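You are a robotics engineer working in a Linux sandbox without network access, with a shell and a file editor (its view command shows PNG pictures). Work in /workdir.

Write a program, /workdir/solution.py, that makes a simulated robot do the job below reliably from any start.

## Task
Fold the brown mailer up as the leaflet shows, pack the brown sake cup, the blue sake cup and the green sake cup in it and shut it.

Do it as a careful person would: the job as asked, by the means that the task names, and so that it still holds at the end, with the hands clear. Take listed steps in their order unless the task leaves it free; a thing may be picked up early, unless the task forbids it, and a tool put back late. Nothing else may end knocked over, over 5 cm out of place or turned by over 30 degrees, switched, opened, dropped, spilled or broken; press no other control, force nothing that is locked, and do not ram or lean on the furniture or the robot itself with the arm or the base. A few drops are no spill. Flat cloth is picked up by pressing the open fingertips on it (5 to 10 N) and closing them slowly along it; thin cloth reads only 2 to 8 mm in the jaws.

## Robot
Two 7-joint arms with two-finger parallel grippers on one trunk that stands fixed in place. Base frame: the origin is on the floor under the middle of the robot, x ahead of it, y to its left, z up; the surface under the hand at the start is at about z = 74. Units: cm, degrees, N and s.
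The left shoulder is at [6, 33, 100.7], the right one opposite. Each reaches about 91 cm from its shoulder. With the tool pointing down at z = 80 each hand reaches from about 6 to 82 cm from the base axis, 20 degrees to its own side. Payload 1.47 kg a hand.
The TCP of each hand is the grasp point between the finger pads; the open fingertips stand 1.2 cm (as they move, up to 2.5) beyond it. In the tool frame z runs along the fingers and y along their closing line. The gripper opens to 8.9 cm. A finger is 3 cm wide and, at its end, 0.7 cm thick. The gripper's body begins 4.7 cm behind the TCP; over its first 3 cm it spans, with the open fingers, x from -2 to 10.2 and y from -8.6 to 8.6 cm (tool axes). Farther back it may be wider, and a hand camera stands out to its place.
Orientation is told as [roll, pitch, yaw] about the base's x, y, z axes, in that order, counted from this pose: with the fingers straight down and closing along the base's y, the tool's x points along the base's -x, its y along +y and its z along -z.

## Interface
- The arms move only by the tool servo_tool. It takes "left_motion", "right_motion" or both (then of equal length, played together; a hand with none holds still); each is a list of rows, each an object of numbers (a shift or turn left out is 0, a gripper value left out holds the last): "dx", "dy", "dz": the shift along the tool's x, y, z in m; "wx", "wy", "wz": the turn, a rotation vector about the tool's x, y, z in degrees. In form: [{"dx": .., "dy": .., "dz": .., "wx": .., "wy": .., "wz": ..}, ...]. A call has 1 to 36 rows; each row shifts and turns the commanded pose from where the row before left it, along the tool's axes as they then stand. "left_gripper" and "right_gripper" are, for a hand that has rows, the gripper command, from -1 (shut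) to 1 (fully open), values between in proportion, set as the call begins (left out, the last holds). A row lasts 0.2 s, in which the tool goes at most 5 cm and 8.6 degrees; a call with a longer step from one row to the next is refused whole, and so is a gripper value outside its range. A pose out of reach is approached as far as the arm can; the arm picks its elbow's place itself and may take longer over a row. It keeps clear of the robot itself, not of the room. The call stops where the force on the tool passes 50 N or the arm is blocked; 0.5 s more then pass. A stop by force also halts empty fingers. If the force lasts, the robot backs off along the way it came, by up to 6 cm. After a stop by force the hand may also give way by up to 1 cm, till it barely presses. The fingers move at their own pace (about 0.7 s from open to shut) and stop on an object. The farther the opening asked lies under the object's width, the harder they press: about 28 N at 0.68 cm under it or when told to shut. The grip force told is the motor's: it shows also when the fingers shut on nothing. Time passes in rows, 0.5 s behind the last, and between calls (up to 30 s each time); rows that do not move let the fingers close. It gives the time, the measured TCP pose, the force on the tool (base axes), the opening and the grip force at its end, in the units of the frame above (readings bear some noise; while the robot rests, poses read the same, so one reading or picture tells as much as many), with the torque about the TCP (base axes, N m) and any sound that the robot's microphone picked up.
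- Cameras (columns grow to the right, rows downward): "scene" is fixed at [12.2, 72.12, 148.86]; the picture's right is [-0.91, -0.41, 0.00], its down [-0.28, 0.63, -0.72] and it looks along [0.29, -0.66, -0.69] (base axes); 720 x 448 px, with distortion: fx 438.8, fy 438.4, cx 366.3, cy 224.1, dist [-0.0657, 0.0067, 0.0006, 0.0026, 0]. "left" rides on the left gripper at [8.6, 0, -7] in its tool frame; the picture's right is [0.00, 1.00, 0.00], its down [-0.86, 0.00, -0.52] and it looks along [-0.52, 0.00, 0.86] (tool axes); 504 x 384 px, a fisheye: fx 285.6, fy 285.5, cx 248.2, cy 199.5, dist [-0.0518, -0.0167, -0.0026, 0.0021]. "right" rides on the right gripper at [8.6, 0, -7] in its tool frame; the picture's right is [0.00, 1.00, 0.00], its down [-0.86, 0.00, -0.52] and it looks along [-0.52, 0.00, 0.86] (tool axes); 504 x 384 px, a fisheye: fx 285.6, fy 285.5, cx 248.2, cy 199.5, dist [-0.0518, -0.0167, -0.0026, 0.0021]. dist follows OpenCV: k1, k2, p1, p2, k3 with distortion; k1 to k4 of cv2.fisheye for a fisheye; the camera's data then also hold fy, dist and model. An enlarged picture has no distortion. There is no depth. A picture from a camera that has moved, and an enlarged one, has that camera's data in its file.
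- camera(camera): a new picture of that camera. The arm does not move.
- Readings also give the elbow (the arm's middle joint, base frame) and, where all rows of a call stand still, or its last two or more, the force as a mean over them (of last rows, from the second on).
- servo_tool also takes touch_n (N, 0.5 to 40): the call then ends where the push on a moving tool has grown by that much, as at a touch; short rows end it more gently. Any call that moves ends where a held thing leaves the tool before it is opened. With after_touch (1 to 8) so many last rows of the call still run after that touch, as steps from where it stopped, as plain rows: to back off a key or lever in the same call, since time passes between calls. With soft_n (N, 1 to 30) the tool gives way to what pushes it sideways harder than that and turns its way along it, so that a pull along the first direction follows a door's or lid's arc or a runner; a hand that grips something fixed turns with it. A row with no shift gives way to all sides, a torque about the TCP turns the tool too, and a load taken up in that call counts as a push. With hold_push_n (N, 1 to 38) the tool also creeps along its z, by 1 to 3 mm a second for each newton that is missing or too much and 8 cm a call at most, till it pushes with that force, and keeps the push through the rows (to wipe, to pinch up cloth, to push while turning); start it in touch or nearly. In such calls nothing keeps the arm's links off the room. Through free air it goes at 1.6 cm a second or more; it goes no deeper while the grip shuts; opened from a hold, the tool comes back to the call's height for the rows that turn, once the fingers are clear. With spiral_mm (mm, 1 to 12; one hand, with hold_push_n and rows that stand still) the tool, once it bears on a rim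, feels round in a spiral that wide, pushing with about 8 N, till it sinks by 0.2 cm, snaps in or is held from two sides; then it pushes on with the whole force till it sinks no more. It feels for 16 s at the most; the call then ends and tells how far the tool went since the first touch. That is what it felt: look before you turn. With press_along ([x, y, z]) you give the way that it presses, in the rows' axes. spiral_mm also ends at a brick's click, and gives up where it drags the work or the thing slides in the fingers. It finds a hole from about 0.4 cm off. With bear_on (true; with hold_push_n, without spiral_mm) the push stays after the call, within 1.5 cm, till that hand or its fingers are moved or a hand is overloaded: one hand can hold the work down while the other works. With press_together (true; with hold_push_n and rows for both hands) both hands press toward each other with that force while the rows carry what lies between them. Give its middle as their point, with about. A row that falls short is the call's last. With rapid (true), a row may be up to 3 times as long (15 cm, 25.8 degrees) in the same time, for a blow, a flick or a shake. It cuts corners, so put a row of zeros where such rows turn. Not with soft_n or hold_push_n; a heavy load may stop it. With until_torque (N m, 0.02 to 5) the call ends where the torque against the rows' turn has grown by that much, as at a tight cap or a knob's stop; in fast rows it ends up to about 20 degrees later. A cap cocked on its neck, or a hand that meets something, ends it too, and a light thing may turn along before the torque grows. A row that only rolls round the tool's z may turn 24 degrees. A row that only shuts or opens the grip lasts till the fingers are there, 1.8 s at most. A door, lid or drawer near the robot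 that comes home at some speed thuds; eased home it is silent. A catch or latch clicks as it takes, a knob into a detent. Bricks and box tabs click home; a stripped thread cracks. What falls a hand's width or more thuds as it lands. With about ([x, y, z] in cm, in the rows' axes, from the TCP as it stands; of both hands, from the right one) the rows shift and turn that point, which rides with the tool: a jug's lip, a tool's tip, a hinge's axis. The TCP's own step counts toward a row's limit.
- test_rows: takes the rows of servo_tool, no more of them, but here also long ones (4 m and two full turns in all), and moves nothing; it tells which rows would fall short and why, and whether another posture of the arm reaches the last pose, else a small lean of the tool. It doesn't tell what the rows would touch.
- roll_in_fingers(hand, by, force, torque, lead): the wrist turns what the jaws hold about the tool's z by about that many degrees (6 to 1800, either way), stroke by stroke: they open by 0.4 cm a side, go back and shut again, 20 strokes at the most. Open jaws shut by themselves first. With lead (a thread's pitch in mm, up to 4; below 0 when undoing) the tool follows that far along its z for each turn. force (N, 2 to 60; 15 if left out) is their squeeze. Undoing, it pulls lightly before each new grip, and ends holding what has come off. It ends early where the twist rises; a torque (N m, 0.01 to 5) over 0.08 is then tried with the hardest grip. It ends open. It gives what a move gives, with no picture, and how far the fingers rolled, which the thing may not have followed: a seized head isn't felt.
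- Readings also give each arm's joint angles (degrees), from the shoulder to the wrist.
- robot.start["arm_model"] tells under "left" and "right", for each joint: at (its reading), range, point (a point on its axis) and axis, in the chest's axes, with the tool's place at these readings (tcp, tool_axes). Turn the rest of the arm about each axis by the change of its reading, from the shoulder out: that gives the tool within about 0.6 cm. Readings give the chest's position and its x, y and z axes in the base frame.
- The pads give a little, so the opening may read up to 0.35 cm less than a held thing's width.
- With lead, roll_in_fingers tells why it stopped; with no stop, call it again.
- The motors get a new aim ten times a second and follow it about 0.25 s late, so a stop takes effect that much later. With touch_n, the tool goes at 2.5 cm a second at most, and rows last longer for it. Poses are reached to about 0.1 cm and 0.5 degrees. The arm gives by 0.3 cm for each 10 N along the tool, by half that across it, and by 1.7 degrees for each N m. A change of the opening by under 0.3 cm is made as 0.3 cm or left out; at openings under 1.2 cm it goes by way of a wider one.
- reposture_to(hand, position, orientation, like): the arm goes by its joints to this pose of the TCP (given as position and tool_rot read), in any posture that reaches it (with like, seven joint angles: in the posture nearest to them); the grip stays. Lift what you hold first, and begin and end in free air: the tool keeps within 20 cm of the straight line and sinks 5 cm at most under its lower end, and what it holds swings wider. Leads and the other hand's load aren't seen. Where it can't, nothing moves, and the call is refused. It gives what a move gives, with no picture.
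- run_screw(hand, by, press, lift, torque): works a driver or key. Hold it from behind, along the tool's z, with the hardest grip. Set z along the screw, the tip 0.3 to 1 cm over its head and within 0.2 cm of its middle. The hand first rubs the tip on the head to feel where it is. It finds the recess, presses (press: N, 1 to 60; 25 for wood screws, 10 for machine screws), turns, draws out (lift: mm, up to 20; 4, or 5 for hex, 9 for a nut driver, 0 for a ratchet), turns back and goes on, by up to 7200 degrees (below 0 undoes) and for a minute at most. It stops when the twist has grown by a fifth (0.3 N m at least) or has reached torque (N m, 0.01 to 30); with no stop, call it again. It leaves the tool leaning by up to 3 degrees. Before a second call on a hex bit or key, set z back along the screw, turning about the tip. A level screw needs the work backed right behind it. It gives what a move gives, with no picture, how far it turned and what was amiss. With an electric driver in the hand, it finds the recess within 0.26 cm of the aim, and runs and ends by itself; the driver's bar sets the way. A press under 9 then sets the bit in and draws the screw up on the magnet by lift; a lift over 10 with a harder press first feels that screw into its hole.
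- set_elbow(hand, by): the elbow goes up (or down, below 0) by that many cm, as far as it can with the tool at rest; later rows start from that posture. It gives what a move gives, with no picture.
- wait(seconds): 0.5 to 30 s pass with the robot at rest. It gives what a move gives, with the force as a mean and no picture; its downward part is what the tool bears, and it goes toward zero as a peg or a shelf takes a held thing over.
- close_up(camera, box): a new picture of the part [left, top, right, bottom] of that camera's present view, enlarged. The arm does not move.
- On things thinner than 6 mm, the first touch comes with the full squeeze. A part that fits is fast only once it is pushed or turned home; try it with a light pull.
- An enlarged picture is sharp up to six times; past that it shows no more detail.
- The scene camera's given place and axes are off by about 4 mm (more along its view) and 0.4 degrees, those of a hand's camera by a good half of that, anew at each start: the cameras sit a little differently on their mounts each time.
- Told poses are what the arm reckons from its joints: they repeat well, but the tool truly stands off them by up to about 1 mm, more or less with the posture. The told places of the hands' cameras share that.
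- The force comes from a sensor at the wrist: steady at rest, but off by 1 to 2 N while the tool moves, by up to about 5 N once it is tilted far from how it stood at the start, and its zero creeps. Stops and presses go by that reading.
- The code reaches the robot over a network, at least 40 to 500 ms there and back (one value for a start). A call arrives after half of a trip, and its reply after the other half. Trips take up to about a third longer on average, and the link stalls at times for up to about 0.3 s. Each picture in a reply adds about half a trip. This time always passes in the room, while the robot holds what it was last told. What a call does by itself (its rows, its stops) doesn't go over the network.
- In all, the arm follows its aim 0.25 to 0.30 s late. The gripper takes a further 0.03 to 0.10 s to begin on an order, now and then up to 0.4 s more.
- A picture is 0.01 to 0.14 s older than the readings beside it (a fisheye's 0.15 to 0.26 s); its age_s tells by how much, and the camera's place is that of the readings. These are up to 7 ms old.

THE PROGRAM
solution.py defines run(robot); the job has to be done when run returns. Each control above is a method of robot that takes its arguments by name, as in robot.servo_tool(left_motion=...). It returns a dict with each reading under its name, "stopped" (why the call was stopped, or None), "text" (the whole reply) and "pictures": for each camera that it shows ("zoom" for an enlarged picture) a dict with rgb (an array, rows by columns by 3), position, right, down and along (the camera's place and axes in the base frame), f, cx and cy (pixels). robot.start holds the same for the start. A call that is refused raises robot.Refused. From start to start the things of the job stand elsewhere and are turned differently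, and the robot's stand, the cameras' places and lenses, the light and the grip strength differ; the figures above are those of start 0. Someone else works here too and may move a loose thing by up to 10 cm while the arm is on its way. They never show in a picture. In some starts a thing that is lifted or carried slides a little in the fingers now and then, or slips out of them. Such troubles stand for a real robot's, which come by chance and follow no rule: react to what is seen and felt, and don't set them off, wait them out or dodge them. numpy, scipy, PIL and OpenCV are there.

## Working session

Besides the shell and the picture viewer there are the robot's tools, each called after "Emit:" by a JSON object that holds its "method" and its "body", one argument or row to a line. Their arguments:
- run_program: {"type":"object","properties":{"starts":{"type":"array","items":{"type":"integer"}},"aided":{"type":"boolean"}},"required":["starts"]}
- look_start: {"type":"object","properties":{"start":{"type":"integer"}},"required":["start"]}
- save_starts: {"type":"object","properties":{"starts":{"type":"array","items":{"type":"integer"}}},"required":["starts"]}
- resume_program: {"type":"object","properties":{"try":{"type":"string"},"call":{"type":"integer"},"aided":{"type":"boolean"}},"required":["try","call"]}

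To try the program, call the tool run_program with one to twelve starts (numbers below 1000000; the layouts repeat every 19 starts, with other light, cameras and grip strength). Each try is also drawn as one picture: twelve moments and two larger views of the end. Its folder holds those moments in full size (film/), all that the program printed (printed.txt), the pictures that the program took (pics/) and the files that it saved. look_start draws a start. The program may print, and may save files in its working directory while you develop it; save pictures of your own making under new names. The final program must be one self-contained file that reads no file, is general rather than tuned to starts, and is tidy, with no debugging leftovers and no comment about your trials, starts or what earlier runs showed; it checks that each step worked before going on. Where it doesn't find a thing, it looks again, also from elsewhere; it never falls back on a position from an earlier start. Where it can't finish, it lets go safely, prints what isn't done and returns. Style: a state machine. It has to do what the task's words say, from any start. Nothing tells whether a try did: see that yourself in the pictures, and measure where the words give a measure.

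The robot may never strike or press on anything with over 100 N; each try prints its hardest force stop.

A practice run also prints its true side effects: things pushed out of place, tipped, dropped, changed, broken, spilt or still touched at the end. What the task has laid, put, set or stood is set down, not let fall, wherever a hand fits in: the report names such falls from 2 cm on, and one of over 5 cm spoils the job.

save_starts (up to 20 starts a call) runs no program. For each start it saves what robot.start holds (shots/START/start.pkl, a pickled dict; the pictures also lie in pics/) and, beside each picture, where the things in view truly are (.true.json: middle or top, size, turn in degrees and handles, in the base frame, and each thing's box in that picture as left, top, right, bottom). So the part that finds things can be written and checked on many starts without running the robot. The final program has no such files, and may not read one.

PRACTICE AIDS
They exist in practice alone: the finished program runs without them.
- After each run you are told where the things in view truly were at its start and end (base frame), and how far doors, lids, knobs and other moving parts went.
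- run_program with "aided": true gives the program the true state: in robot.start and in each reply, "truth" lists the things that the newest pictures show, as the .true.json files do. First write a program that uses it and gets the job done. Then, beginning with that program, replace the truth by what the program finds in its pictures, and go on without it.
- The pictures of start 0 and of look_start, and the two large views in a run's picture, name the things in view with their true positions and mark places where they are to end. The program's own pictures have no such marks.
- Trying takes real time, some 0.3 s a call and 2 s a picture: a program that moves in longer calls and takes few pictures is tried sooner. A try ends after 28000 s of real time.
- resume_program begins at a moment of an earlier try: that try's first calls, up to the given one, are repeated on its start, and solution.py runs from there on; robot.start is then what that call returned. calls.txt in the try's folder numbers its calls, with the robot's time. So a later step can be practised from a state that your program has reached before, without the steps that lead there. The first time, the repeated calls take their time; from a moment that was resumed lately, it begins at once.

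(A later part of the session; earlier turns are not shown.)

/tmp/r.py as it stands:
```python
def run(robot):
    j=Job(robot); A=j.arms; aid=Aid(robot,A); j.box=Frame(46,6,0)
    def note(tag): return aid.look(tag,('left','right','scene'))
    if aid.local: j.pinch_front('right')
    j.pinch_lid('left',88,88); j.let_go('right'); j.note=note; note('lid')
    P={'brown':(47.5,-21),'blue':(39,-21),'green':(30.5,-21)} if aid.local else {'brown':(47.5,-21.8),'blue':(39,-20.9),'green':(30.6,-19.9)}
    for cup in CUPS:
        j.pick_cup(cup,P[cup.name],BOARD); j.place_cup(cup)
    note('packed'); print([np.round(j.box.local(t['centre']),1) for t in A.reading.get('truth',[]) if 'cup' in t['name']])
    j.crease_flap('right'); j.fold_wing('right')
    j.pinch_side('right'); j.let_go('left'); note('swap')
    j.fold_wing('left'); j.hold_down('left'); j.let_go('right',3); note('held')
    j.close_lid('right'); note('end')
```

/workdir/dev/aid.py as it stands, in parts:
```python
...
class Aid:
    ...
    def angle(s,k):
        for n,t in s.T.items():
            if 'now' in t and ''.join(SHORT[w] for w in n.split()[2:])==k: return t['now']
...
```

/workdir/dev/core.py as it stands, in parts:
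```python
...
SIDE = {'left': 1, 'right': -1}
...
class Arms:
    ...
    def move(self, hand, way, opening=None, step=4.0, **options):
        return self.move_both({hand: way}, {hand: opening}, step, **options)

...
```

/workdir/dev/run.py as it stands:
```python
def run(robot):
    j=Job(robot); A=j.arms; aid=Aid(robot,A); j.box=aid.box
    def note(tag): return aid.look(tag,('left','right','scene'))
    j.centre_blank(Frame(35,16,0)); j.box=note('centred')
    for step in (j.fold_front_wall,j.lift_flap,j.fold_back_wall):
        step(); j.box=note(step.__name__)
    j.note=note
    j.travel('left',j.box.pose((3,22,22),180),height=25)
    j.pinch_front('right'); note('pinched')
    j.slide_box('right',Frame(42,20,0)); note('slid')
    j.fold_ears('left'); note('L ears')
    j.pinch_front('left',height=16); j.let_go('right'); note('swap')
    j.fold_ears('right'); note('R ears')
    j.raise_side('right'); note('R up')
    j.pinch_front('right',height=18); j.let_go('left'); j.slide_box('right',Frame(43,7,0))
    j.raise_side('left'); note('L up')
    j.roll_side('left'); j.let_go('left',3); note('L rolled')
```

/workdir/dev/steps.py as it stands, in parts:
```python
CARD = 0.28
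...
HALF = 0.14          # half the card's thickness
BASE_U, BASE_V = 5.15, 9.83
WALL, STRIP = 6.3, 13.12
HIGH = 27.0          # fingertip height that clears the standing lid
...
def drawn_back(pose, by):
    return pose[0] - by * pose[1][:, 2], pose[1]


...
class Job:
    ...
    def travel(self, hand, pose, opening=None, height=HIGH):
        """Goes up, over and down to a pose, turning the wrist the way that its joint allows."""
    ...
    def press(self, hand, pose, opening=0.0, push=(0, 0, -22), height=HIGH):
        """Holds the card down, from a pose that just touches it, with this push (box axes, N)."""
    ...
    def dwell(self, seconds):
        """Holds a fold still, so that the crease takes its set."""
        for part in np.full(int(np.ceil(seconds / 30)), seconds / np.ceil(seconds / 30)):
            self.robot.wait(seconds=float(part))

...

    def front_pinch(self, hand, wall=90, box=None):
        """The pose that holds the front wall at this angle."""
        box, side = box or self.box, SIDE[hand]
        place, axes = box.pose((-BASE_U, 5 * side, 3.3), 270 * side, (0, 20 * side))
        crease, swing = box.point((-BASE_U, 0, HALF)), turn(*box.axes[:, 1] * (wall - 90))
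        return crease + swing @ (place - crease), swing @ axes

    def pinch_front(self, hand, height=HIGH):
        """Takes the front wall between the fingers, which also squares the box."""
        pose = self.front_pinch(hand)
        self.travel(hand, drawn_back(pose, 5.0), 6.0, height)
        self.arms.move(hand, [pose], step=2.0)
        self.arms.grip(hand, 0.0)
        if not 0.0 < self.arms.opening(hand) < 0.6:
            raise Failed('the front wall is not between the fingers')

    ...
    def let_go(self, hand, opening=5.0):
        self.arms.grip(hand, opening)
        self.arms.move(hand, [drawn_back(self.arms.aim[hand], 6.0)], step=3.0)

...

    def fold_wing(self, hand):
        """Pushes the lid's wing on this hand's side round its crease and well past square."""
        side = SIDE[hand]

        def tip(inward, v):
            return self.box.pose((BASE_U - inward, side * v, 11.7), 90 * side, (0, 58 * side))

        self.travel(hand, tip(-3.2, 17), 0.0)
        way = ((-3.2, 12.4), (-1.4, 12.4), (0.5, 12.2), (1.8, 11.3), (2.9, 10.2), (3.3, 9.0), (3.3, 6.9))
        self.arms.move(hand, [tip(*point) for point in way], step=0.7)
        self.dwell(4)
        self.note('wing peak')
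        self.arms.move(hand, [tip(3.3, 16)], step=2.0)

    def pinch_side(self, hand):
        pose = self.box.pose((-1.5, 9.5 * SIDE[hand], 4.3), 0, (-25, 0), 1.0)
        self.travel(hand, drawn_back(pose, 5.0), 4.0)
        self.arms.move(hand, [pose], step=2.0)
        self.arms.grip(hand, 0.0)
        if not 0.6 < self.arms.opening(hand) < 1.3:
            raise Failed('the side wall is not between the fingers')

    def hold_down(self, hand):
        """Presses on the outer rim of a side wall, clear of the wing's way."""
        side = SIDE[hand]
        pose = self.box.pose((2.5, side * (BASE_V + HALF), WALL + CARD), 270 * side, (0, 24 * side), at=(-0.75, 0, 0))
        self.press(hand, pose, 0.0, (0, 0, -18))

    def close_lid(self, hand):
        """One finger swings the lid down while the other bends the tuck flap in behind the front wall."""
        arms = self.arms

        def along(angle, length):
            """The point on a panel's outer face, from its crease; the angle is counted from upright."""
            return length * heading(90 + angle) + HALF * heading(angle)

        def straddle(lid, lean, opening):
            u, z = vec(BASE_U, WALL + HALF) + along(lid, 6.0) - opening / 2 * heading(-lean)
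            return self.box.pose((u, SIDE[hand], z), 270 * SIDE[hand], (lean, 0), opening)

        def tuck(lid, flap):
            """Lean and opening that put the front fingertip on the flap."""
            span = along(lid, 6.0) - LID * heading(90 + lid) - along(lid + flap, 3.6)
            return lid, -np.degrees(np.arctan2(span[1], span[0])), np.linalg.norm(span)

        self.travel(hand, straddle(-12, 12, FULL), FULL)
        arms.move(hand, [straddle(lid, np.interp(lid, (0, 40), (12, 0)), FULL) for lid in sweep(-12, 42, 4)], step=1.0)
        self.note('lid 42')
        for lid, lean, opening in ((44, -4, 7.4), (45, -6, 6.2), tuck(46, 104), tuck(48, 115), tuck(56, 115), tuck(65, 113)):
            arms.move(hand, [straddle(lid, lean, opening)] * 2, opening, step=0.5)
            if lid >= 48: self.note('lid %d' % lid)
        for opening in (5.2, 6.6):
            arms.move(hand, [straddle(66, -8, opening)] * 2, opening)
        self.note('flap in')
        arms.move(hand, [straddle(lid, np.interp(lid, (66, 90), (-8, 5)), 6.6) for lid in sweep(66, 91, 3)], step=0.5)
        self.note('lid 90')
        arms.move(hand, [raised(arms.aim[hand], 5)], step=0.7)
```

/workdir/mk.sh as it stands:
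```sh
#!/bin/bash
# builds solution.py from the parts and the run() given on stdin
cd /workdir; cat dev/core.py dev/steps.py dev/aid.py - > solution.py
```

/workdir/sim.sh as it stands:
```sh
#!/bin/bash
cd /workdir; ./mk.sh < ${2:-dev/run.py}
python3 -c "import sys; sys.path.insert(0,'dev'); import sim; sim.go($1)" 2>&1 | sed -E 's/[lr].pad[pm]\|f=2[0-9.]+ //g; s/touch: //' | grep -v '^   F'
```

```bash
cd /workdir && cat dev/standin.py && cat dev/sim.py
```

```text
"""Rough local stand-in (own measurements) used to check clearances of the manoeuvres."""
import numpy as np, mujoco, cv2, pickle, copy, ik
from scipy.spatial.transform import Rotation as Rot
R0=np.array([[-1,0,0],[0,1,0],[0,0,-1.]])
T=0.14
def f(*a): return ' '.join('%.6g'%(x/100) for x in np.ravel(a))
class B:
    meshes=[]; creases={}
def slab(name,poly,o,rgba='.75 .55 .35 1'):
    P=np.array(poly,float)-o; V=[(x,y,z) for x,y in P for z in (-T,T)]
    B.meshes.append(f'<mesh name="{name}" vertex="{f(V)}"/>')
    lo,hi=P.min(0),P.max(0)
    if len(P)==4 and abs(cv2.contourArea(P.astype('f4'))-np.prod(hi-lo))<.01:
        return f'<geom name="{name}" class="card" type="box" pos="{f((lo+hi)/2,[])} 0" size="{f((hi-lo)/2)} {f(T)}" rgba="{rgba}"/>' if False else f'<geom name="{name}" class="card" type="box" pos="{f(*((lo+hi)/2),0)}" size="{f(*((hi-lo)/2),T)}" rgba="{rgba}"/>'
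    return f'<geom name="{name}" class="card" type="mesh" mesh="{name}" rgba="{rgba}"/>'
def rect(u0,u1,v0,v1): return [(u0,v0),(u1,v0),(u1,v1),(u0,v1)]
def panel(name,o,po,axis,length,poly,kids='',rgba='.75 .55 .35 1'):
    o=np.array(o,float); B.creases[name]=length; k=0.0095*length*57.3/100
    return f'<body name="{name}" pos="{f(*(o-po),0)}"><joint name="{name}" axis="{axis}" range="-100 178" stiffness="{k}" frictionloss="{k*8.5/57.3}" damping="{k*.04}" armature="2e-5"/>{slab(name,poly,o,rgba)}{kids}</body>'
def blank():
    s=slab('base',rect(-5.15,5.15,-9.83,9.83),np.zeros(2))
    for n,su in (('f',-1),('b',1)):
        o=np.array([su*5.15,0]); kids=''
        for m,sv in (('L',1),('R',-1)):
            poly=[(su*a,sv*b) for a,b in [(5.45,9.5),(11.25,9.5),(11.15,11.8),(9.6,14.25),(5.85,14.25),(5.45,13.85)]]
            kids+=panel(m+n+'e',(su*8,sv*9.5),o,f'{sv} 0 0',5.8,poly,rgba='.85 .5 .3 1')
        if n=='b':
            lo=np.array([11.46,0]); k2=panel('tuck',(21.41,0),lo,'0 -1 0',16.5,[(21.41,-8.25),(24.9,-8.25),(26.45,-7.6),(27.1,-6.05),(27.1,6.05),(26.45,7.6),(24.9,8.25),(21.41,8.25)],rgba='.8 .7 .35 1')
            for m,sv in (('L',1),('R',-1)):
                poly=[(a,sv*b) for a,b in [(11.75,8.7),(20.8,8.7),(18.9,14.1),(15.95,14.1),(14.36,13.0),(12.96,11.7),(11.96,10.2)]]
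                k2+=panel(m+'lidw',(16,sv*8.7),lo,f'{sv} 0 0',9.05,poly,rgba='.8 .45 .4 1')
            kids+=panel('lid',lo,o,'0 -1 0',17.4,rect(11.46,21.41,-8.7,8.7),k2,rgba='.7 .6 .45 1')
        s+=panel(n,o,np.zeros(2),f'0 {-su} 0',19,rect(*sorted((su*5.15,su*11.45)),-9.5,9.5),kids)
    for m,sv in (('L',1),('R',-1)):
        o1,o2,o3=[np.array([0,sv*v]) for v in (9.83,16.14,16.83)]
        i=panel(m+'in',o3,o2,f'{sv} 0 0',9.8,[(-4.9,sv*16.83),(4.9,sv*16.83),(4.65,sv*22.95),(-4.65,sv*22.95)],rgba='.6 .6 .35 1')
        t=panel(m+'top',o2,o1,f'{sv} 0 0',9.9,rect(-4.95,4.95,*sorted((sv*16.14,sv*16.83))),i)
        s+=panel(m+'out',o1,np.zeros(2),f'{sv} 0 0',10.6,rect(-5.3,5.3,*sorted((sv*9.83,sv*16.14))),t,rgba='.65 .5 .3 1')
    return s
def box(n,x,y,z,c='.2 .2 .22 1',cl='hand'):
    lo=np.array([x[0],y[0],z[0]]);hi=np.array([x[1],y[1],z[1]])
    return f'<geom name="{n}" class="{cl}" type="box" pos="{f((lo+hi)/2)}" size="{f(abs(hi-lo)/2)}" rgba="{c}"/>'
def hull(n,V,c='.2 .2 .22 1'):
    B.meshes.append(f'<mesh name="{n}" vertex="{f(V)}"/>'); return f'<geom name="{n}" class="hand" type="mesh" mesh="{n}" rgba="{c}"/>'
def tiplen(o): y=o/2-.9; return np.sqrt(5.5**2-y*y)-3.0
def hand(h):
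    W='.9 .9 .95 1'
    s=hull(h+'.body',[(x,y,-4.7) for x in(-2.1,2.85) for y in(-4.9,4.9)]+[(x,y,-13.5) for x in(-3.75,3.75) for y in(-4.9,4.9)],W)
    s+=f'<geom name="{h}.wrist" class="hand" type="cylinder" fromto="{f(0,0,-13.5,0,0,-33)}" size=".045" rgba="{W}"/>'
    s+=box(h+'.dark',(-5.75,-3.25),(-1.5,1.5),(-11.9,-7.9))+box(h+'.cam',(7.9,10.5),(-1.3,1.3),(-10.2,-7))
    s+=f'<geom name="{h}.strut" class="hand" type="capsule" fromto="{f(9,0,-9.5,3.5,0,-13)}" size=".005" rgba=".2 .2 .2 1"/>'
    for n,g in (('p',1),('m',-1)):
        s+=f'<body name="{h}{n}" gravcomp="1"><inertial pos="0 0 0" mass=".1" diaginertia="1e-4 1e-4 1e-4"/><joint name="{h}{n}y" type="slide" axis="0 {g} 0" armature=".5"/><joint name="{h}{n}z" type="slide" axis="0 0 1" armature=".5"/>'
        s+=box(f'{h}.pad{n}',(-1.5,1.5),(0,g*.7),(-1.37,2.43),'.3 .3 .6 1','pad')+box(f'{h}.rib{n}',(-.8,.8),(g*.7,g*1.4),(-1.37,1.53))
        s+=hull(f'{h}.link{n}',[(x,g*y,z) for x in(-.8,.8) for y,z in[(.5,-1.37),(1.4,-1.0),(2.0,-2.07),(3.3,-3.4),(3.1,-4.3),(.6,-2.6)]])
        s+=box(f'{h}.knuckle{n}',(-1.4,1.4),(g*2.0,g*4.7),(-5.5,-3.3))+'</body>'
    return f'<body name="{h}" gravcomp="1"><freejoint name="{h}"/><inertial pos="0 0 0" mass="3" diaginertia=".03 .03 .03"/>{s}</body>'
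def xml(ctr,yaw,cups):
    B.meshes=[]; b=blank(); H=hand('l')+hand('r'); eq=''
    ys=np.linspace(0,8.9,30); c=np.polyfit(ys/200,(tiplen(ys)-2.43)/100,4)[::-1]
    for h in 'lr':
        eq+=f'<joint joint1="{h}my" joint2="{h}py" solref=".003 1" solimp=".999 .999 .001"/>'
        for n in 'pm': eq+=f'<joint joint1="{h}{n}z" joint2="{h}{n}y" polycoef="{" ".join(map(str,c))}" solref=".003 1" solimp=".999 .999 .001"/>'
    C=''.join(f'<body name="{n}" pos="{f(x,y,76.8)}"><freejoint/><geom name="{n}" type="cylinder" size="{f(d/2,1.9)}" mass=".03" rgba="{c}"/></body>' for n,x,y,d,c in cups)
    return f'''<mujoco><option timestep=".001" cone="elliptic" impratio="5" integrator="implicitfast"><flag multiccd="enable"/></option>
<default><geom solref=".003 1" solimp=".98 .995 .0005" friction=".5 .005 .0001"/><joint solreffriction=".003 1" solimpfriction=".999 .999 .001"/>
<default class="card"><geom density="165" friction=".45"/></default><default class="hand"><geom friction=".45"/></default><default class="pad"><geom friction=".5"/></default></default>
<asset>{''.join(B.meshes)}</asset><worldbody><geom name="table" type="box" pos=".7 0 .72" size=".505 .8 .02" rgba=".5 .52 .5 1"/>
<geom name="board" type="box" pos=".39 -.21 .7445" size=".13 .055 .0045" rgba=".7 .5 .3 1"/>
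<body name="base" pos="{f(*ctr,74.14)}" euler="0 0 {yaw}"><freejoint name="base"/>{b}</body>{H}{C}</worldbody><equality>{eq}</equality></mujoco>'''
NAMES={'f':'front wall','b':'back wall','lid':'lid','tuck':'tuck flap'}
for m,M in (('L','left'),('R','right')):
    NAMES.update({m+'fe':M+' front ear',m+'be':M+' back ear',m+'lidw':M+' lid wing',m+'out':M+' outer wall',m+'top':M+' wall top',m+'in':M+' inner wall'})
class Robot:
    class Refused(Exception): pass
    def __init__(s,ctr=(35,17),yaw=0,preset={},stiff=1.0):
        s.stiff=stiff; s.arm={h:ik.Arm(h) for h in 'lr'}; s.lim={}
        cups=[('brown',47.5,-21,4.4,'.4 .2 .1 1'),('blue',39,-21,4.0,'.1 .2 .7 1'),('green',30.5,-21,3.6,'.3 .6 .3 1')]
        s.m=m=mujoco.MjModel.from_xml_string(xml(ctr,yaw,cups)); s.d=d=mujoco.MjData(m)
        s.cr=list(B.creases); s.q=np.array([m.joint(n).qposadr[0] for n in s.cr]); s.peak=np.zeros(len(s.cr)); s.dmg=s.peak.copy(); s.jn=[m.joint(n).id for n in s.cr]; s.dof=m.jnt_dofadr[s.jn]; s.len=np.array([B.creases[n]*(1 if n in('f','b','lid','tuck') else .8) for n in s.cr])
        s.cmd={'l':(np.array([45,25,105.]),R0.copy()),'r':(np.array([40,-22,107.]),R0.copy())}; s.g={'l':1.,'r':1.}; s.gp={'l':4.45,'r':4.45}
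        for h in 'lr':
            a=m.joint(h).qposadr[0]; d.qpos[a:a+3]=s.cmd[h][0]/100; d.qpos[a+3:a+7]=np.roll(Rot.from_matrix(R0).as_quat(),1)
            for n in 'pm': d.joint(h+n+'y').qpos=.0445; d.joint(h+n+'z').qpos=(tiplen(8.9)-2.43)/100
        for n,a in preset.items():
            i=s.cr.index(n); d.qpos[s.q[i]]=np.radians(a); p=(abs(a)+11)/.62; s.dmg[i]=p; m.qpos_spring[s.q[i]]=np.radians(a-.15*(p-abs(a))*np.sign(a))
        if 'Lin' in preset:
            for n in ('Lfe','Rfe','Lbe','Rbe','f','b'): d.qpos[s.q[s.cr.index(n)]]=np.radians(89.5)
        s.F={h:np.zeros(3) for h in 'lr'}; s.fg={h:0 for h in 'lr'}; s.touch={}; s.frames=[]; s.film=None; s.latched=set(); s.gap=99; s.far=dict(l=0,r=0); s.near=dict(l=99,r=99)
        s.gname=[m.geom(i).name for i in range(m.ngeom)]
        s.hg={h:[i for i,n in enumerate(s.gname) if n.startswith(h+'.')] for h in 'lr'}
        s.ix={h:(m.body(h).id,m.joint(h).dofadr[0],m.joint(h+'py').qposadr[0],m.joint(h+'py').dofadr[0]) for h in 'lr'}
        mujoco.mj_forward(m,d); s.start=s.reply(None)
    def tick(s,aim):
        m,d=s.m,s.d
        for h in 'lr':
            b,a,qy,vy=s.ix[h]; p,R=aim[h]; Q=d.xmat[b].reshape(3,3)
            e=Q.T@(p/100-d.xpos[b]); Fs=Q@(e*[1300,1500,3300]); s.F[h]=-Fs
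            E=Q.T@R; w=.5*np.array([E[2,1]-E[1,2],E[0,2]-E[2,0],E[1,0]-E[0,1]])
            d.qfrc_applied[a:a+3]=Fs-150*d.qvel[a:a+3]; d.qfrc_applied[a+3:a+6]=34*w-1.6*d.qvel[a+3:a+6]
            s.gp[h]+=np.clip((s.g[h]+1)/2*4.45-(.35 if s.g[h]<=-1 else 0)-s.gp[h],-.025,.025)
            s.fg[h]=np.clip((s.gp[h]/100-d.qpos[qy])*16000,-56,56); d.qfrc_applied[vy]=s.fg[h]-150*d.qvel[vy]
        mujoco.mj_step(m,d,4)
        th=np.degrees(d.qpos[s.q]); r=np.degrees(m.qpos_spring[s.q]); s.peak=np.maximum(s.peak,th)
        s.dmg=np.maximum(s.dmg,abs(th)); p=np.maximum(s.dmg,14); M=s.len*(1.45-.0038*(p-14))*s.stiff
        st=np.maximum(.62*p-11.,.03*p); k=.76*M/(p-st); fr=.12*M; el=.88*M/k
        r=np.clip(r,th-el,th+np.maximum(el*.45,np.minimum(el,14)))
        m.qpos_spring[s.q]=np.radians(r); m.jnt_stiffness[s.jn]=k*.573; m.dof_frictionloss[s.dof]=fr/100*np.clip(s.dmg/14,.3,1)
        for n in 'LR':
            i=[s.cr.index(n+k) for k in('out','top','in')]
            if n not in s.latched and abs(th[i[0]]-90)<5 and th[i[1]]+th[i[2]]>176:
                s.latched.add(n); print('   click',n,np.round(th[i]))
            if n in s.latched: m.qpos_spring[s.q[i]]=np.pi/2
    def contacts(s):
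        w=np.zeros(6); cur={}
        for i in range(s.d.ncon):
            c=s.d.contact[i]; a,b=s.gname[c.geom1],s.gname[c.geom2]
            if '.' not in a: a,b=b,a
            if '.' not in a or a[:2]==b[:2]: continue
            mujoco.mj_contactForce(s.m,s.d,i,w); cur[a+'|'+b]=cur.get(a+'|'+b,0)+w[0]
        for k,v in cur.items(): s.touch[k]=max(s.touch.get(k,0),v)
    def servo_tool(s,left_motion=None,right_motion=None,left_gripper=None,right_gripper=None,touch_n=None,hold_push_n=None,press_along=(0,0,1),**kw):
        M={h:r for h,r in (('l',left_motion),('r',right_motion)) if r}; stopped=None
        for h,g in (('l',left_gripper),('r',right_gripper)):
            if g is not None: s.g[h]=g
        F0={h:s.hand_force(h).copy() for h in M}
        for i in range(len(next(iter(M.values())))):
            st={h:(np.array([M[h][i].get(k,0) for k in('dx','dy','dz')])*100,np.array([M[h][i].get(k,0) for k in('wx','wy','wz')])) for h in M}
            assert all(np.linalg.norm(t)<=5.001 and (np.linalg.norm(w)<=8.601 or np.linalg.norm(w[:2])<1e-3) for t,w in st.values()),'row too long'
            n=50 if not touch_n else max(50,int(max(np.linalg.norm(t) for t,w in st.values())/2.5/.004))
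            dd={h:(s.cmd[h][1]@t/n,Rot.from_rotvec(w/n,degrees=True).as_matrix()) for h,(t,w) in st.items()}
            for k in range(n):
                for h,(t,Q) in dd.items(): s.cmd[h]=(s.cmd[h][0]+t,s.cmd[h][1]@Q)
                if hold_push_n:
                    for h in M:
                        w=s.cmd[h][1]@np.array(press_along,float); s.cmd[h]=(s.cmd[h][0]+w*.004*.2*(hold_push_n+s.F[h]@w),s.cmd[h][1])
                s.tick(s.cmd)
                if k%10==9:
                    s.contacts(); Fc={h:s.hand_force(h) for h in M}
                    s.fmax=max(getattr(s,'fmax',0),*(np.linalg.norm(Fc[h]) for h in M))
                    if touch_n and k>15 and any(np.linalg.norm(Fc[h]-F0[h])>touch_n for h in M): stopped='touch'; break
                    if any(np.linalg.norm(Fc[h])>70 for h in M): stopped='force'; break
            s.gap=min(s.gap,s.hand_gap())
            for h in M:
                p,Q=s.cmd[h]; S=np.array([6,33 if h=='l' else -33,100.7]); w=p-24.7*Q[:,2]-S; a=w@Q[:,2]
                k=s.arm[h]; e=k.go(p,Q); mg=np.degrees(np.minimum(k.q-k.lo,k.hi-k.q))
                if e>.3: s.lim[h+'IK']=max(s.lim.get(h+'IK',0),round(e,1))
                if mg.min()<8: n=h+'J%d'%(mg.argmin()+1); s.lim[n]=min(s.lim.get(n,99),round(mg.min()))
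                s.far[h]=max(s.far[h],np.hypot(a,np.sqrt(w@w-a*a)-7.6))
                s.near[h]=min(s.near[h],*(np.hypot(*(p+Q@o-S)[:2])-r for o,r in(((0,0,0),2),((9.2,0,-8.9),2),((0,0,-24),5))))
            if s.film is not None: s.film.append(s.d.qpos.copy())
            if stopped: break
        for k in range(80): s.tick(s.cmd)
        return s.reply(stopped)
    def hand_force(s,h):
        a=s.ix[h][1]; f=s.d.qfrc_constraint[a:a+3].copy(); s.ff=getattr(s,'ff',{}); s.ff[h]=.5*s.ff.get(h,f)+.5*f; return s.ff[h]
    def hand_gap(s):
        from scipy.spatial import cKDTree, ConvexHull
        if not hasattr(s,'cloud'):
            s.make_hulls(); s.cloud={}; rng=np.random.default_rng(0)
            for i in s.hg['l']+s.hg['r']:
                P=s.hulls[i][0]; H=ConvexHull(P); tri=P[H.simplices]; A=np.linalg.norm(np.cross(tri[:,1]-tri[:,0],tri[:,2]-tri[:,0]),axis=1)
                k=rng.choice(len(tri),int(A.sum()*5e3)+10,p=A/A.sum()); s.cloud[i]=np.vstack([P,(rng.dirichlet([1,1,1],len(k))[...,None]*tri[k]).sum(1)])
        C={h:np.vstack([s.cloud[i]@s.d.geom_xmat[i].reshape(3,3).T+s.d.geom_xpos[i] for i in s.hg[h]]) for h in 'lr'}
        return min(10,cKDTree(C['l']).query(C['r'],distance_upper_bound=.1)[0].min()*100)
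    def make_hulls(s):
        m=s.m
        if not hasattr(s,'hulls'):
            from scipy.spatial import ConvexHull
            s.hulls=[]
            for i in range(m.ngeom):
                z=m.geom_size[i]; t=m.geom_type[i]
                if t==7: k=m.geom_dataid[i]; P=m.mesh_vert[m.mesh_vertadr[k]:m.mesh_vertadr[k]+m.mesh_vertnum[k]].astype(float)
                elif t==6: P=np.array([[a,b,c] for a in(-1,1) for b in(-1,1) for c in(-1,1)])*z
                else: P=np.array([[z[0]*np.cos(a),z[0]*np.sin(a),c*z[1]] for a in np.arange(12)*np.pi/6 for c in(-1,1)])
                s.hulls.append((P,np.unique(np.round(ConvexHull(P).equations,6),axis=0)))
    def wait(s,seconds):
        for k in range(50): s.tick(s.cmd)
        return s.reply(None)
    def camera(s,camera): return s.reply(None)
    def reply(s,stopped):
        d=s.d; r={'stopped':stopped,'time_s':round(d.time,1),'text':'','pictures':{}}
        for h,H in (('l','left'),('r','right')):
            b,a,qy,vy=s.ix[h]
            r.update({H+'_position':list(d.xpos[b]*100),H+'_tool_rot':list(Rot.from_matrix(d.xmat[b].reshape(3,3)@R0.T).as_euler('xyz',degrees=True)),H+'_contact_force':list(s.F[h]),H+'_mean force':list(s.F[h]),H+'_joint angles':[],H+'_opening':round(d.qpos[qy]*200,2),H+'_finger_force':abs(s.fg[h])/2})
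        b=d.body('base'); Q=b.xmat.reshape(3,3)
        r['truth']=[dict(name='brown mailer',centre=[round(float(x)*100,2) for x in b.xpos],yaw=round(float(np.degrees(np.arctan2(Q[1,0],Q[0,0])))-90,1),tilt=round(float(np.degrees(np.arccos(min(1,Q[2,2]))))))]
        r['truth']+=[dict(name='brown mailer '+NAMES[n],now=float(np.degrees(d.qpos[q]))) for n,q in zip(s.cr,s.q)]
        r['truth']+=[dict(name=n+' sake cup',centre=list(d.body(n).xpos*100)) for n in('brown','blue','green')]
        return r
    def report(s):
        print('   touch:',' '.join('%s=%.1f'%kv for kv in s.touch.items() if kv[1]>.05),'| gap %.1f Fmax %.0f'%(s.gap,getattr(s,'fmax',0)),*['FAR %s %.0f'%kv for kv in s.far.items() if kv[1]>60],*['NEAR %s %.0f'%kv for kv in s.near.items() if kv[1]<21],s.lim or ''); s.lim={}; s.fmax=0; s.touch={}; s.gap=99; s.far=dict(l=0,r=0); s.near=dict(l=99,r=99)
    def render(s,az,el,at,dist=70,W=330,H=270,fov=32,qpos=None):
        m=s.m; d=mujoco.MjData(m); d.qpos[:]=s.d.qpos if qpos is None else qpos; mujoco.mj_kinematics(m,d)
        az,el=np.radians([az,el]); fw=-np.array([np.cos(az)*np.cos(el),np.sin(az)*np.cos(el),np.sin(el)])
        rt=np.cross(fw,[0,0,1]); rt/=np.linalg.norm(rt); dn=np.cross(fw,rt); o=(np.array(at)-fw*dist)/100; fo=W/2/np.tan(np.radians(fov/2))
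        img=np.full((H,W,3),.95); Z=np.full((H,W),9.); X,Y=np.meshgrid(np.arange(W)-W/2,np.arange(H)-H/2)
        V=(fw+X[...,None]/fo*rt+Y[...,None]/fo*dn); V/=np.linalg.norm(V,axis=-1,keepdims=True)
        gid=np.full((H,W),-1); N=np.zeros((H,W,3))
        s.make_hulls()
        for i,(P,E) in enumerate(s.hulls):
            Q=d.geom_xmat[i].reshape(3,3); p=d.geom_xpos[i]; w=P@Q.T+p-o; z=w@fw
            if z.min()<.05: x0,x1,y0,y1=0,W,0,H
            else:
                x=w@rt/z*fo+W/2; y=w@dn/z*fo+H/2; x0,x1,y0,y1=max(0,int(x.min())-1),min(W,int(x.max())+2),max(0,int(y.min())-1),min(H,int(y.max())+2)
            if x0>=x1 or y0>=y1: continue
            n=E[:,:3]@Q.T; dd=E[:,3]+n@(o-p); den=V[y0:y1,x0:x1]@n.T+1e-12; t=-dd/den
            te=np.where(den<0,t,-9); k=te.argmax(-1); te=te.max(-1); tx=np.where(den>0,t,9).min(-1)
            hit=(te<tx)&(te>0)&(te<Z[y0:y1,x0:x1]); Z[y0:y1,x0:x1][hit]=te[hit]; gid[y0:y1,x0:x1][hit]=i; N[y0:y1,x0:x1][hit]=n[k[hit]]
        L=-fw*.6+[0,0,.7]+rt*.4; L/=np.linalg.norm(L)
        img=np.where(gid[...,None]>=0,m.geom_rgba[gid,:3]*(.55+.55*np.clip(N@L,-.3,1))[...,None],.95)
        e=np.zeros((H,W),bool); e[1:]|=gid[1:]!=gid[:-1]; e[:,1:]|=gid[:,1:]!=gid[:,:-1]; img[e]*=.45
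        return (np.clip(img,0,1)[...,::-1]*255).astype('u1')
    def sheet(s,name,poses,views,cols=None,**kw):
        c=s.d.body('base').xpos*100+[0,0,8]
        I=[s.render(a,e,c,qpos=q,**kw) for a,e in views for q in poses]; cols=cols or len(poses)
        while len(I)%cols: I.append(I[0]*0)
        cv2.imwrite(name,np.vstack([np.hstack(I[i:i+cols]) for i in range(0,len(I),cols)]))
import sys; sys.path[:0]=['/workdir','/workdir/dev']
import standin, numpy as np
def load():
    g={}; exec(compile(open('/workdir/solution.py').read(),'solution.py','exec'),g); return g
def go(views=((-90,5),),cols=None,film=0,sheet={},**kw):
    r=standin.Robot(**kw); r.film=[]
    try: load()['run'](r)
    finally:
        P=r.frames if not film else [r.film[int(i)] for i in np.linspace(0,len(r.film)-1,film)]
        if P and views: r.sheet('/workdir/tmp/s.png',P,views,cols,**sheet)
    return r
```

```bash
cd /workdir && ./sim.sh "$(cat /tmp/box.txt),views=((110,15),),cols=6,sheet=dict(fov=42,W=230,H=200)" /tmp/r.py 2>&1 | tail -50
```

```text
         ~~~~~~~~~~~~~^^^
  File "solution.py", line 623, in run
    j.fold_wing('left'); j.hold_down('left'); j.let_go('right',3); note('held')
                         ~~~~~~~~~~~^^^^^^^^
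  File "solution.py", line 554, in hold_down
    self.press(hand, pose, 0.0, (0, 0, -18))
    ~~~~~~~~~~^^^^^^^^^^^^^^^^^^^^^^^^^^^^^^
  File "solution.py", line 222, in press
    self.travel(hand, raised(pose, 1.0), opening, height)
    ~~~~~~~~~~~^^^^^^^^^^^^^^^^^^^^^^^^^^^^^^^^^^^^^^^^^^
  File "solution.py", line 209, in travel
    self.arms.move(hand, way + [pose], opening)
    ~~~~~~~~~~~~~~^^^^^^^^^^^^^^^^^^^^^^^^^^^^^
  File "solution.py", line 84, in move
    return self.move_both({hand: way}, {hand: opening}, step, **options)
           ~~~~~~~~~~~~~~^^^^^^^^^^^^^^^^^^^^^^^^^^^^^^^^^^^^^^^^^^^^^^^
  File "solution.py", line 108, in move_both
    raise Failed('the arm was stopped: ' + stopped)
Failed: the arm was stopped: force
   click L [90. 90. 90.]
   click R [90. 90. 90.]
T lid 17s (45.9 6.0 74.1 y0 t0) F(0 0 -0|-0 0 -0) b=87 f=90 Lbe=89 Lfe=89 Lin=90 Lout=90 Ltop=90 Rbe=89 Rfe=89 Rin=90 Rout=90 Rtop=90 tuck=29
   l.padp|Llidw=13.5 l.padp|lid=19.4 l.padm|lid=21.3 l.padm|Llidw=19.6 | gap 10.0 Fmax 1 
T gripped 3.59 23s (45.9 6.0 74.1 y0 t0) F(0 0 -0|0 -0 -0) 
   l.padp|lid=19.3 l.padm|lid=21.2 l.padp|Llidw=13.7 l.padm|Llidw=19.7 r.padp|green=28.0 r.padm|green=28.0 | gap 10.0 Fmax 0 NEAR r 21 
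  r 30.8 [2.15 0.13 2.58] F [-0.5 -0.   3.7] e0.5/0 o 3.59 touch
T down -0.00 31s (45.9 6.0 74.1 y0 t0) F(0 0 -0|-0 -0 4) 
   l.padp|lid=19.2 l.padm|lid=21.2 l.padp|Llidw=13.7 l.padm|Llidw=19.5 r.padp|green=28.0 r.padm|green=28.0 | gap 3.8 Fmax 3 NEAR r 21 
T gripped 3.99 38s (45.9 6.0 74.1 y0 t0) F(0 0 -0|0 0 -0) 
   l.padp|lid=19.1 l.padm|lid=21.4 l.padp|Llidw=13.7 l.padm|Llidw=19.7 r.padp|green=27.7 r.padm|green=27.7 r.padp|blue=28.0 r.padm|blue=28.0 | gap 3.5 Fmax 4 
  r 45.0 [-1.36  4.37  2.46] F [-0.5 -0.   3.8] e0.4/0 o 3.99 touch
T down -0.12 45s (45.9 6.0 74.1 y0 t0) F(0 0 -0|-0 -0 4) f=88
   l.padp|lid=19.2 l.padm|lid=21.3 l.padp|Llidw=13.7 l.padm|Llidw=19.7 r.padp|blue=28.1 r.padm|blue=28.1 | gap 3.1 Fmax 3 
T gripped 4.39 52s (45.8 6.0 74.1 y0 t0) F(0 0 -0|0 -0 -0) tuck=27
   l.padp|lid=19.0 l.padm|lid=21.4 l.padp|Llidw=13.5 l.padm|Llidw=19.8 r.padp|blue=27.6 r.padm|blue=27.7 r.padp|brown=28.1 r.padm|brown=28.0 | gap 3.3 Fmax 4 
  r 58.4 [-1.24 -4.23  2.44] F [-0.8 -0.   5.7] e0.4/0 o 4.39 touch
T down -0.14 58s (45.8 6.0 74.1 y0 t0) F(0 0 -0|-1 -0 6) lid=2
   l.padp|lid=19.0 l.padm|lid=21.4 l.padp|Llidw=13.6 l.padm|Llidw=19.8 r.padp|brown=28.1 r.padm|brown=28.1 | gap 7.6 Fmax 5 
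T packed 61s (45.8 6.0 74.1 y0 t0) F(0 -0 -0|-0 0 -0) 
   l.padp|lid=18.9 l.padm|lid=21.4 l.padp|Llidw=13.4 l.padm|Llidw=19.9 r.padp|brown=27.5 r.padm|brown=27.4 r.linkm|Rin=1.3 | gap 7.9 Fmax 6 
[array([-1.1, -4.2,  2.2]), array([-1.2,  4.4,  2.2]), array([2.3, 0.2, 2.2])]
T flap peak 70s (45.8 6.1 74.1 y-0 t0) F(-0 -0 -0|0 0 4) tuck=114
   l.padp|lid=19.4 l.padm|lid=21.8 l.padp|Llidw=13.8 l.padm|Llidw=20.4 r.ribp|tuck=1.6 r.padp|tuck=4.9 r.padm|tuck=5.3 | gap 8.4 Fmax 6 
T wing peak 82s (45.8 6.2 74.1 y-0 t0) F(0 2 1|-1 -2 -0) b=86 f=86 Rlidw=129 tuck=59
   l.padp|lid=19.5 l.padm|lid=25.9 r.padm|tuck=4.1 l.padp|Llidw=15.1 l.padm|Llidw=19.7 r.padp|tuck=2.3 r.ribm|Rlidw=2.5 r.padm|Rlidw=3.6 r.padp|Rlidw=4.3 | gap 8.5 Fmax 4 
T swap 93s (45.8 6.1 74.1 y0 t0) F(-0 -0 -0|0 -0 1) Rin=104 Rlidw=69 Rtop=76
   l.padp|lid=19.6 l.padm|lid=21.5 l.padp|Llidw=14.0 l.padm|Llidw=19.6 r.padp|Rlidw=1.7 r.padm|Rlidw=0.3 r.padm|Rout=31.9 r.padp|Rin=32.3 | gap 10.0 Fmax 2 
T wing peak 102s (45.8 5.8 74.2 y-0 t0) F(-0 2 -0|-0 -3 1) Llidw=124 lid=-1 Rin=123 Rtop=57
   r.padm|Rout=33.6 r.padp|Rin=37.9 l.ribp|Llidw=2.8 l.padp|Llidw=4.3 l.padm|Llidw=6.1 | gap 10.0 Fmax 6 
  l 108.0 [ 1.14  9.86 13.73] F [-21.9   7.7  79.2] e6.7/1 o -0.0 force
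```

```bash
cd /workdir && python3 - <<'E'
import re
s=open('dev/steps.py').read()
a=s.index("    def fold_wing(self, hand):"); b=s.index("    def close_lid(self, hand):")
s=s[:a]+'''    def fold_wing(self, hand):
        """Pushes the wing on this hand's side round its crease, then squeezes it toward the lid."""
        arms, side = self.arms, SIDE[hand]

        def tip(inward, v, opening=0.0):
            """The front finger's gripping face this far ahead of the lid."""
            return self.box.pose((BASE_U - inward + opening / 2, side * v, 11.5), 90 * side, (0, 58 * side), opening)

        self.travel(hand, tip(-3.2, 17), 0.0)
        way = ((-3.2, 12.4), (-1.4, 12.4), (0.5, 12.2), (1.8, 11.3), (2.9, 10.2), (3.1, 9.0), (3.1, 7.2))
        arms.move(hand, [tip(*point) for point in way], step=0.7)
        arms.move(hand, [tip(3.1, 15)], step=2.0)
        self.note('wing pushed')
        arms.move(hand, [tip(2.4, 15, 5.6)] * 3, 5.6)
        arms.move(hand, [tip(2.4, 8.6, 5.6)], step=1.0)
        for inward, v, opening in ((2.4, 8.4, 4.2), (2.4, 8.0, 2.8), (2.4, 6.4, 2.8), (1.7, 6.0, 2.0), (1.0, 6.0, 1.3)):
            arms.move(hand, [tip(inward, v, opening)] * 2, opening, step=0.7)
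        self.dwell(4)
        self.note('wing peak')
        for inward, opening in ((2.0, 2.4), (2.8, 4.0)):
            arms.move(hand, [tip(inward, 6.6, opening)] * 2, opening)
        arms.move(hand, [tip(2.8, 15, 4.0)], step=1.5)
        self.note('wing set')

    def hold_down(self, hand):
        """Presses on the outer rim of a side wall, clear of the wing's way."""
        side = SIDE[hand]
        pose = self.box.pose((2.5, side * (BASE_V + HALF), WALL + CARD), 270 * side, (0, 24 * side), at=(-0.75, 0, 0))
        self.travel(hand, (pose[0] + self.box.axes @ (0, 4 * side, 1.5), pose[1]), 0.0)
        self.press(hand, pose, 0.0, (0, 0, -20), height=0)

'''+s[b:]
s=s.replace('''    def front_pinch(self, hand, wall=90, box=None):
        """The pose that holds the front wall at this angle."""
        box, side = box or self.box, SIDE[hand]
        place, axes = box.pose((-BASE_U, 5 * side, 3.3), 270 * side, (0, 20 * side))''','''    def front_pinch(self, hand, wall=90, box=None, low=3.3):
        """The pose that holds the front wall at this angle."""
        box, side = box or self.box, SIDE[hand]
        place, axes = box.pose((-BASE_U, 5 * side, low), 270 * side, (0, 20 * side))''')
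s=s.replace('''    def pinch_front(self, hand, height=HIGH):
        """Takes the front wall between the fingers, which also squares the box."""
        pose = self.front_pinch(hand)
        self.travel(hand, drawn_back(pose, 5.0), 6.0, height)''','''    def pinch_front(self, hand, height=HIGH, low=3.3, opening=6.0):
        """Takes the front wall between the fingers, which also squares the box."""
        pose = self.front_pinch(hand, low=low)
        self.travel(hand, drawn_back(pose, 5.0), opening, height)''')
open('dev/steps.py','w').write(s)
r=open('/tmp/r.py').read()
r=r.replace("j.pinch_side('right')","j.pinch_front('right',low=4.9,opening=2.6)").replace("j.let_go('right',3); note('held')","j.let_go('right',2.4); note('held')")
open('/tmp/r.py','w').write(r)
E
./sim.sh "$(cat /tmp/box.txt),views=((110,15),),cols=7,sheet=dict(fov=42,W=230,H=200)" /tmp/r.py 2>&1 | sed -n '/^T packed/,$p'
```

```text
T packed 61s (45.8 6.0 74.1 y0 t0) F(0 -0 -0|-0 0 -0) 
   l.padp|lid=18.9 l.padm|lid=21.4 l.padp|Llidw=13.4 l.padm|Llidw=19.9 r.padp|brown=27.5 r.padm|brown=27.4 r.linkm|Rin=1.3 | gap 7.9 Fmax 6 
[array([-1.1, -4.2,  2.2]), array([-1.2,  4.4,  2.2]), array([2.3, 0.2, 2.2])]
T flap peak 70s (45.8 6.1 74.1 y-0 t0) F(-0 -0 -0|0 0 4) tuck=114
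   l.padp|lid=19.4 l.padm|lid=21.8 l.padp|Llidw=13.8 l.padm|Llidw=20.4 r.ribp|tuck=1.6 r.padp|tuck=4.9 r.padm|tuck=5.3 | gap 8.4 Fmax 6 
T wing pushed 83s (45.8 6.1 74.1 y0 t0) F(0 0 0|0 0 0) f=86 Rlidw=68 tuck=59
   l.padp|lid=19.5 l.padm|lid=26.0 r.padm|tuck=4.1 l.padp|Llidw=15.2 l.padm|Llidw=20.1 r.padp|tuck=2.3 r.ribm|Rlidw=2.5 r.padm|Rlidw=3.6 r.padp|Rlidw=4.9 | gap 8.5 Fmax 5 
T wing peak 90s (45.6 6.2 74.1 y-1 t0) F(-1 2 1|1 -2 -1) Rlidw=162
   l.padp|lid=19.1 l.padm|lid=28.0 l.padp|Llidw=14.7 l.padm|Llidw=19.7 r.padm|Rlidw=3.3 r.padp|lid=6.6 | gap 10.0 Fmax 4 
T wing set 94s (45.8 6.1 74.1 y0 t0) F(0 0 -0|0 0 0) Rlidw=89
   l.padp|lid=19.0 l.padm|lid=21.8 l.padp|Llidw=14.2 l.padm|Llidw=19.2 r.padm|Rlidw=2.1 r.padp|lid=3.3 | gap 10.0 Fmax 1 
T swap 102s (45.9 6.1 74.1 y0 t0) F(-0 -0 -0|-1 0 -0) f=90
   l.padp|lid=24.1 l.padm|lid=21.3 l.padp|Llidw=13.7 l.padm|Llidw=20.3 r.knucklem|Rlidw=22.8 | gap 10.0 Fmax 22 
T wing pushed 112s (46.0 6.0 74.1 y-0 t0) F(0 -0 0|0 -1 0) b=85 Llidw=65 lid=-1 tuck=57
   l.ribp|Llidw=2.7 r.body|Rlidw=2.6 l.padp|Llidw=4.0 l.padm|Llidw=4.0 | gap 10.0 Fmax 4 
T wing peak 119s (46.0 5.9 74.2 y-0 t0) F(-0 1 -1|-0 -2 1) b=89 Llidw=162
   l.padp|Llidw=2.9 l.padm|lid=5.2 r.body|Rlidw=1.8 | gap 10.0 Fmax 3 
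T wing set 122s (46.0 6.0 74.2 y0 t0) F(-0 -0 0|-0 -0 -0) b=85 Llidw=90
   l.padm|lid=1.9 l.padp|Llidw=1.8 | gap 10.0 Fmax 1 
T held 131s (46.0 6.0 74.1 y0 t0) F(0 3 18|-0 0 -0) Lbe=91
   l.padp|Ltop=8.7 l.padm|Ltop=9.0 r.knucklem|Rlidw=1.7 | gap 10.0 Fmax 17 
T lid 42 137s (45.9 5.8 74.1 y-0 t0) F(-0 3 16|3 -0 3) b=91 lid=39 tuck=60
   l.padp|Ltop=8.6 l.padm|Ltop=8.8 r.body|tuck=0.9 r.padm|lid=4.3 | gap 5.9 Fmax 5 
T lid 48 140s (45.7 5.8 74.1 y-1 t0) F(-1 4 15|10 -1 13) lid=26 tuck=107
   r.padm|lid=35.2 l.padp|Ltop=7.1 l.padm|Ltop=9.6 r.padp|tuck=19.4 | gap 6.1 Fmax 17 
T lid 56 142s (45.7 5.8 74.1 y-1 t0) F(-2 4 15|10 -1 15) lid=34 tuck=112
   r.padm|lid=36.5 r.padp|tuck=18.8 l.padp|Ltop=5.6 l.padm|Ltop=9.4 | gap 6.4 Fmax 18 
T lid 65 143s (45.7 5.8 74.1 y-1 t0) F(-2 4 14|3 -1 3) lid=61 tuck=121
   r.padm|lid=37.1 r.padp|tuck=18.3 l.padp|Ltop=5.4 l.padm|Ltop=9.7 | gap 7.1 Fmax 19 {'rJ7': 0, 'rIK': np.float64(0.4)}
T flap in 144s (45.6 5.7 74.1 y-1 t0) F(-0 3 14|5 -0 4) f=85 tuck=101
   r.padm|lid=6.9 r.padp|tuck=3.7 l.padp|Ltop=5.0 l.padm|Ltop=10.5 | gap 6.2 Fmax 7 
T lid 90 147s (45.5 5.7 74.1 y-1 t0) F(-0 4 13|2 -0 4) lid=92 tuck=87
   r.padm|lid=6.5 l.padp|Ltop=3.2 l.padm|Ltop=10.7 | gap 5.7 Fmax 6 
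T end 149s (45.5 5.7 74.1 y-1 t0) F(-0 3 12|0 -0 -0) lid=90 tuck=89
   l.padp|Ltop=2.8 l.padm|Ltop=10.4 | gap 5.7 Fmax 2 
```

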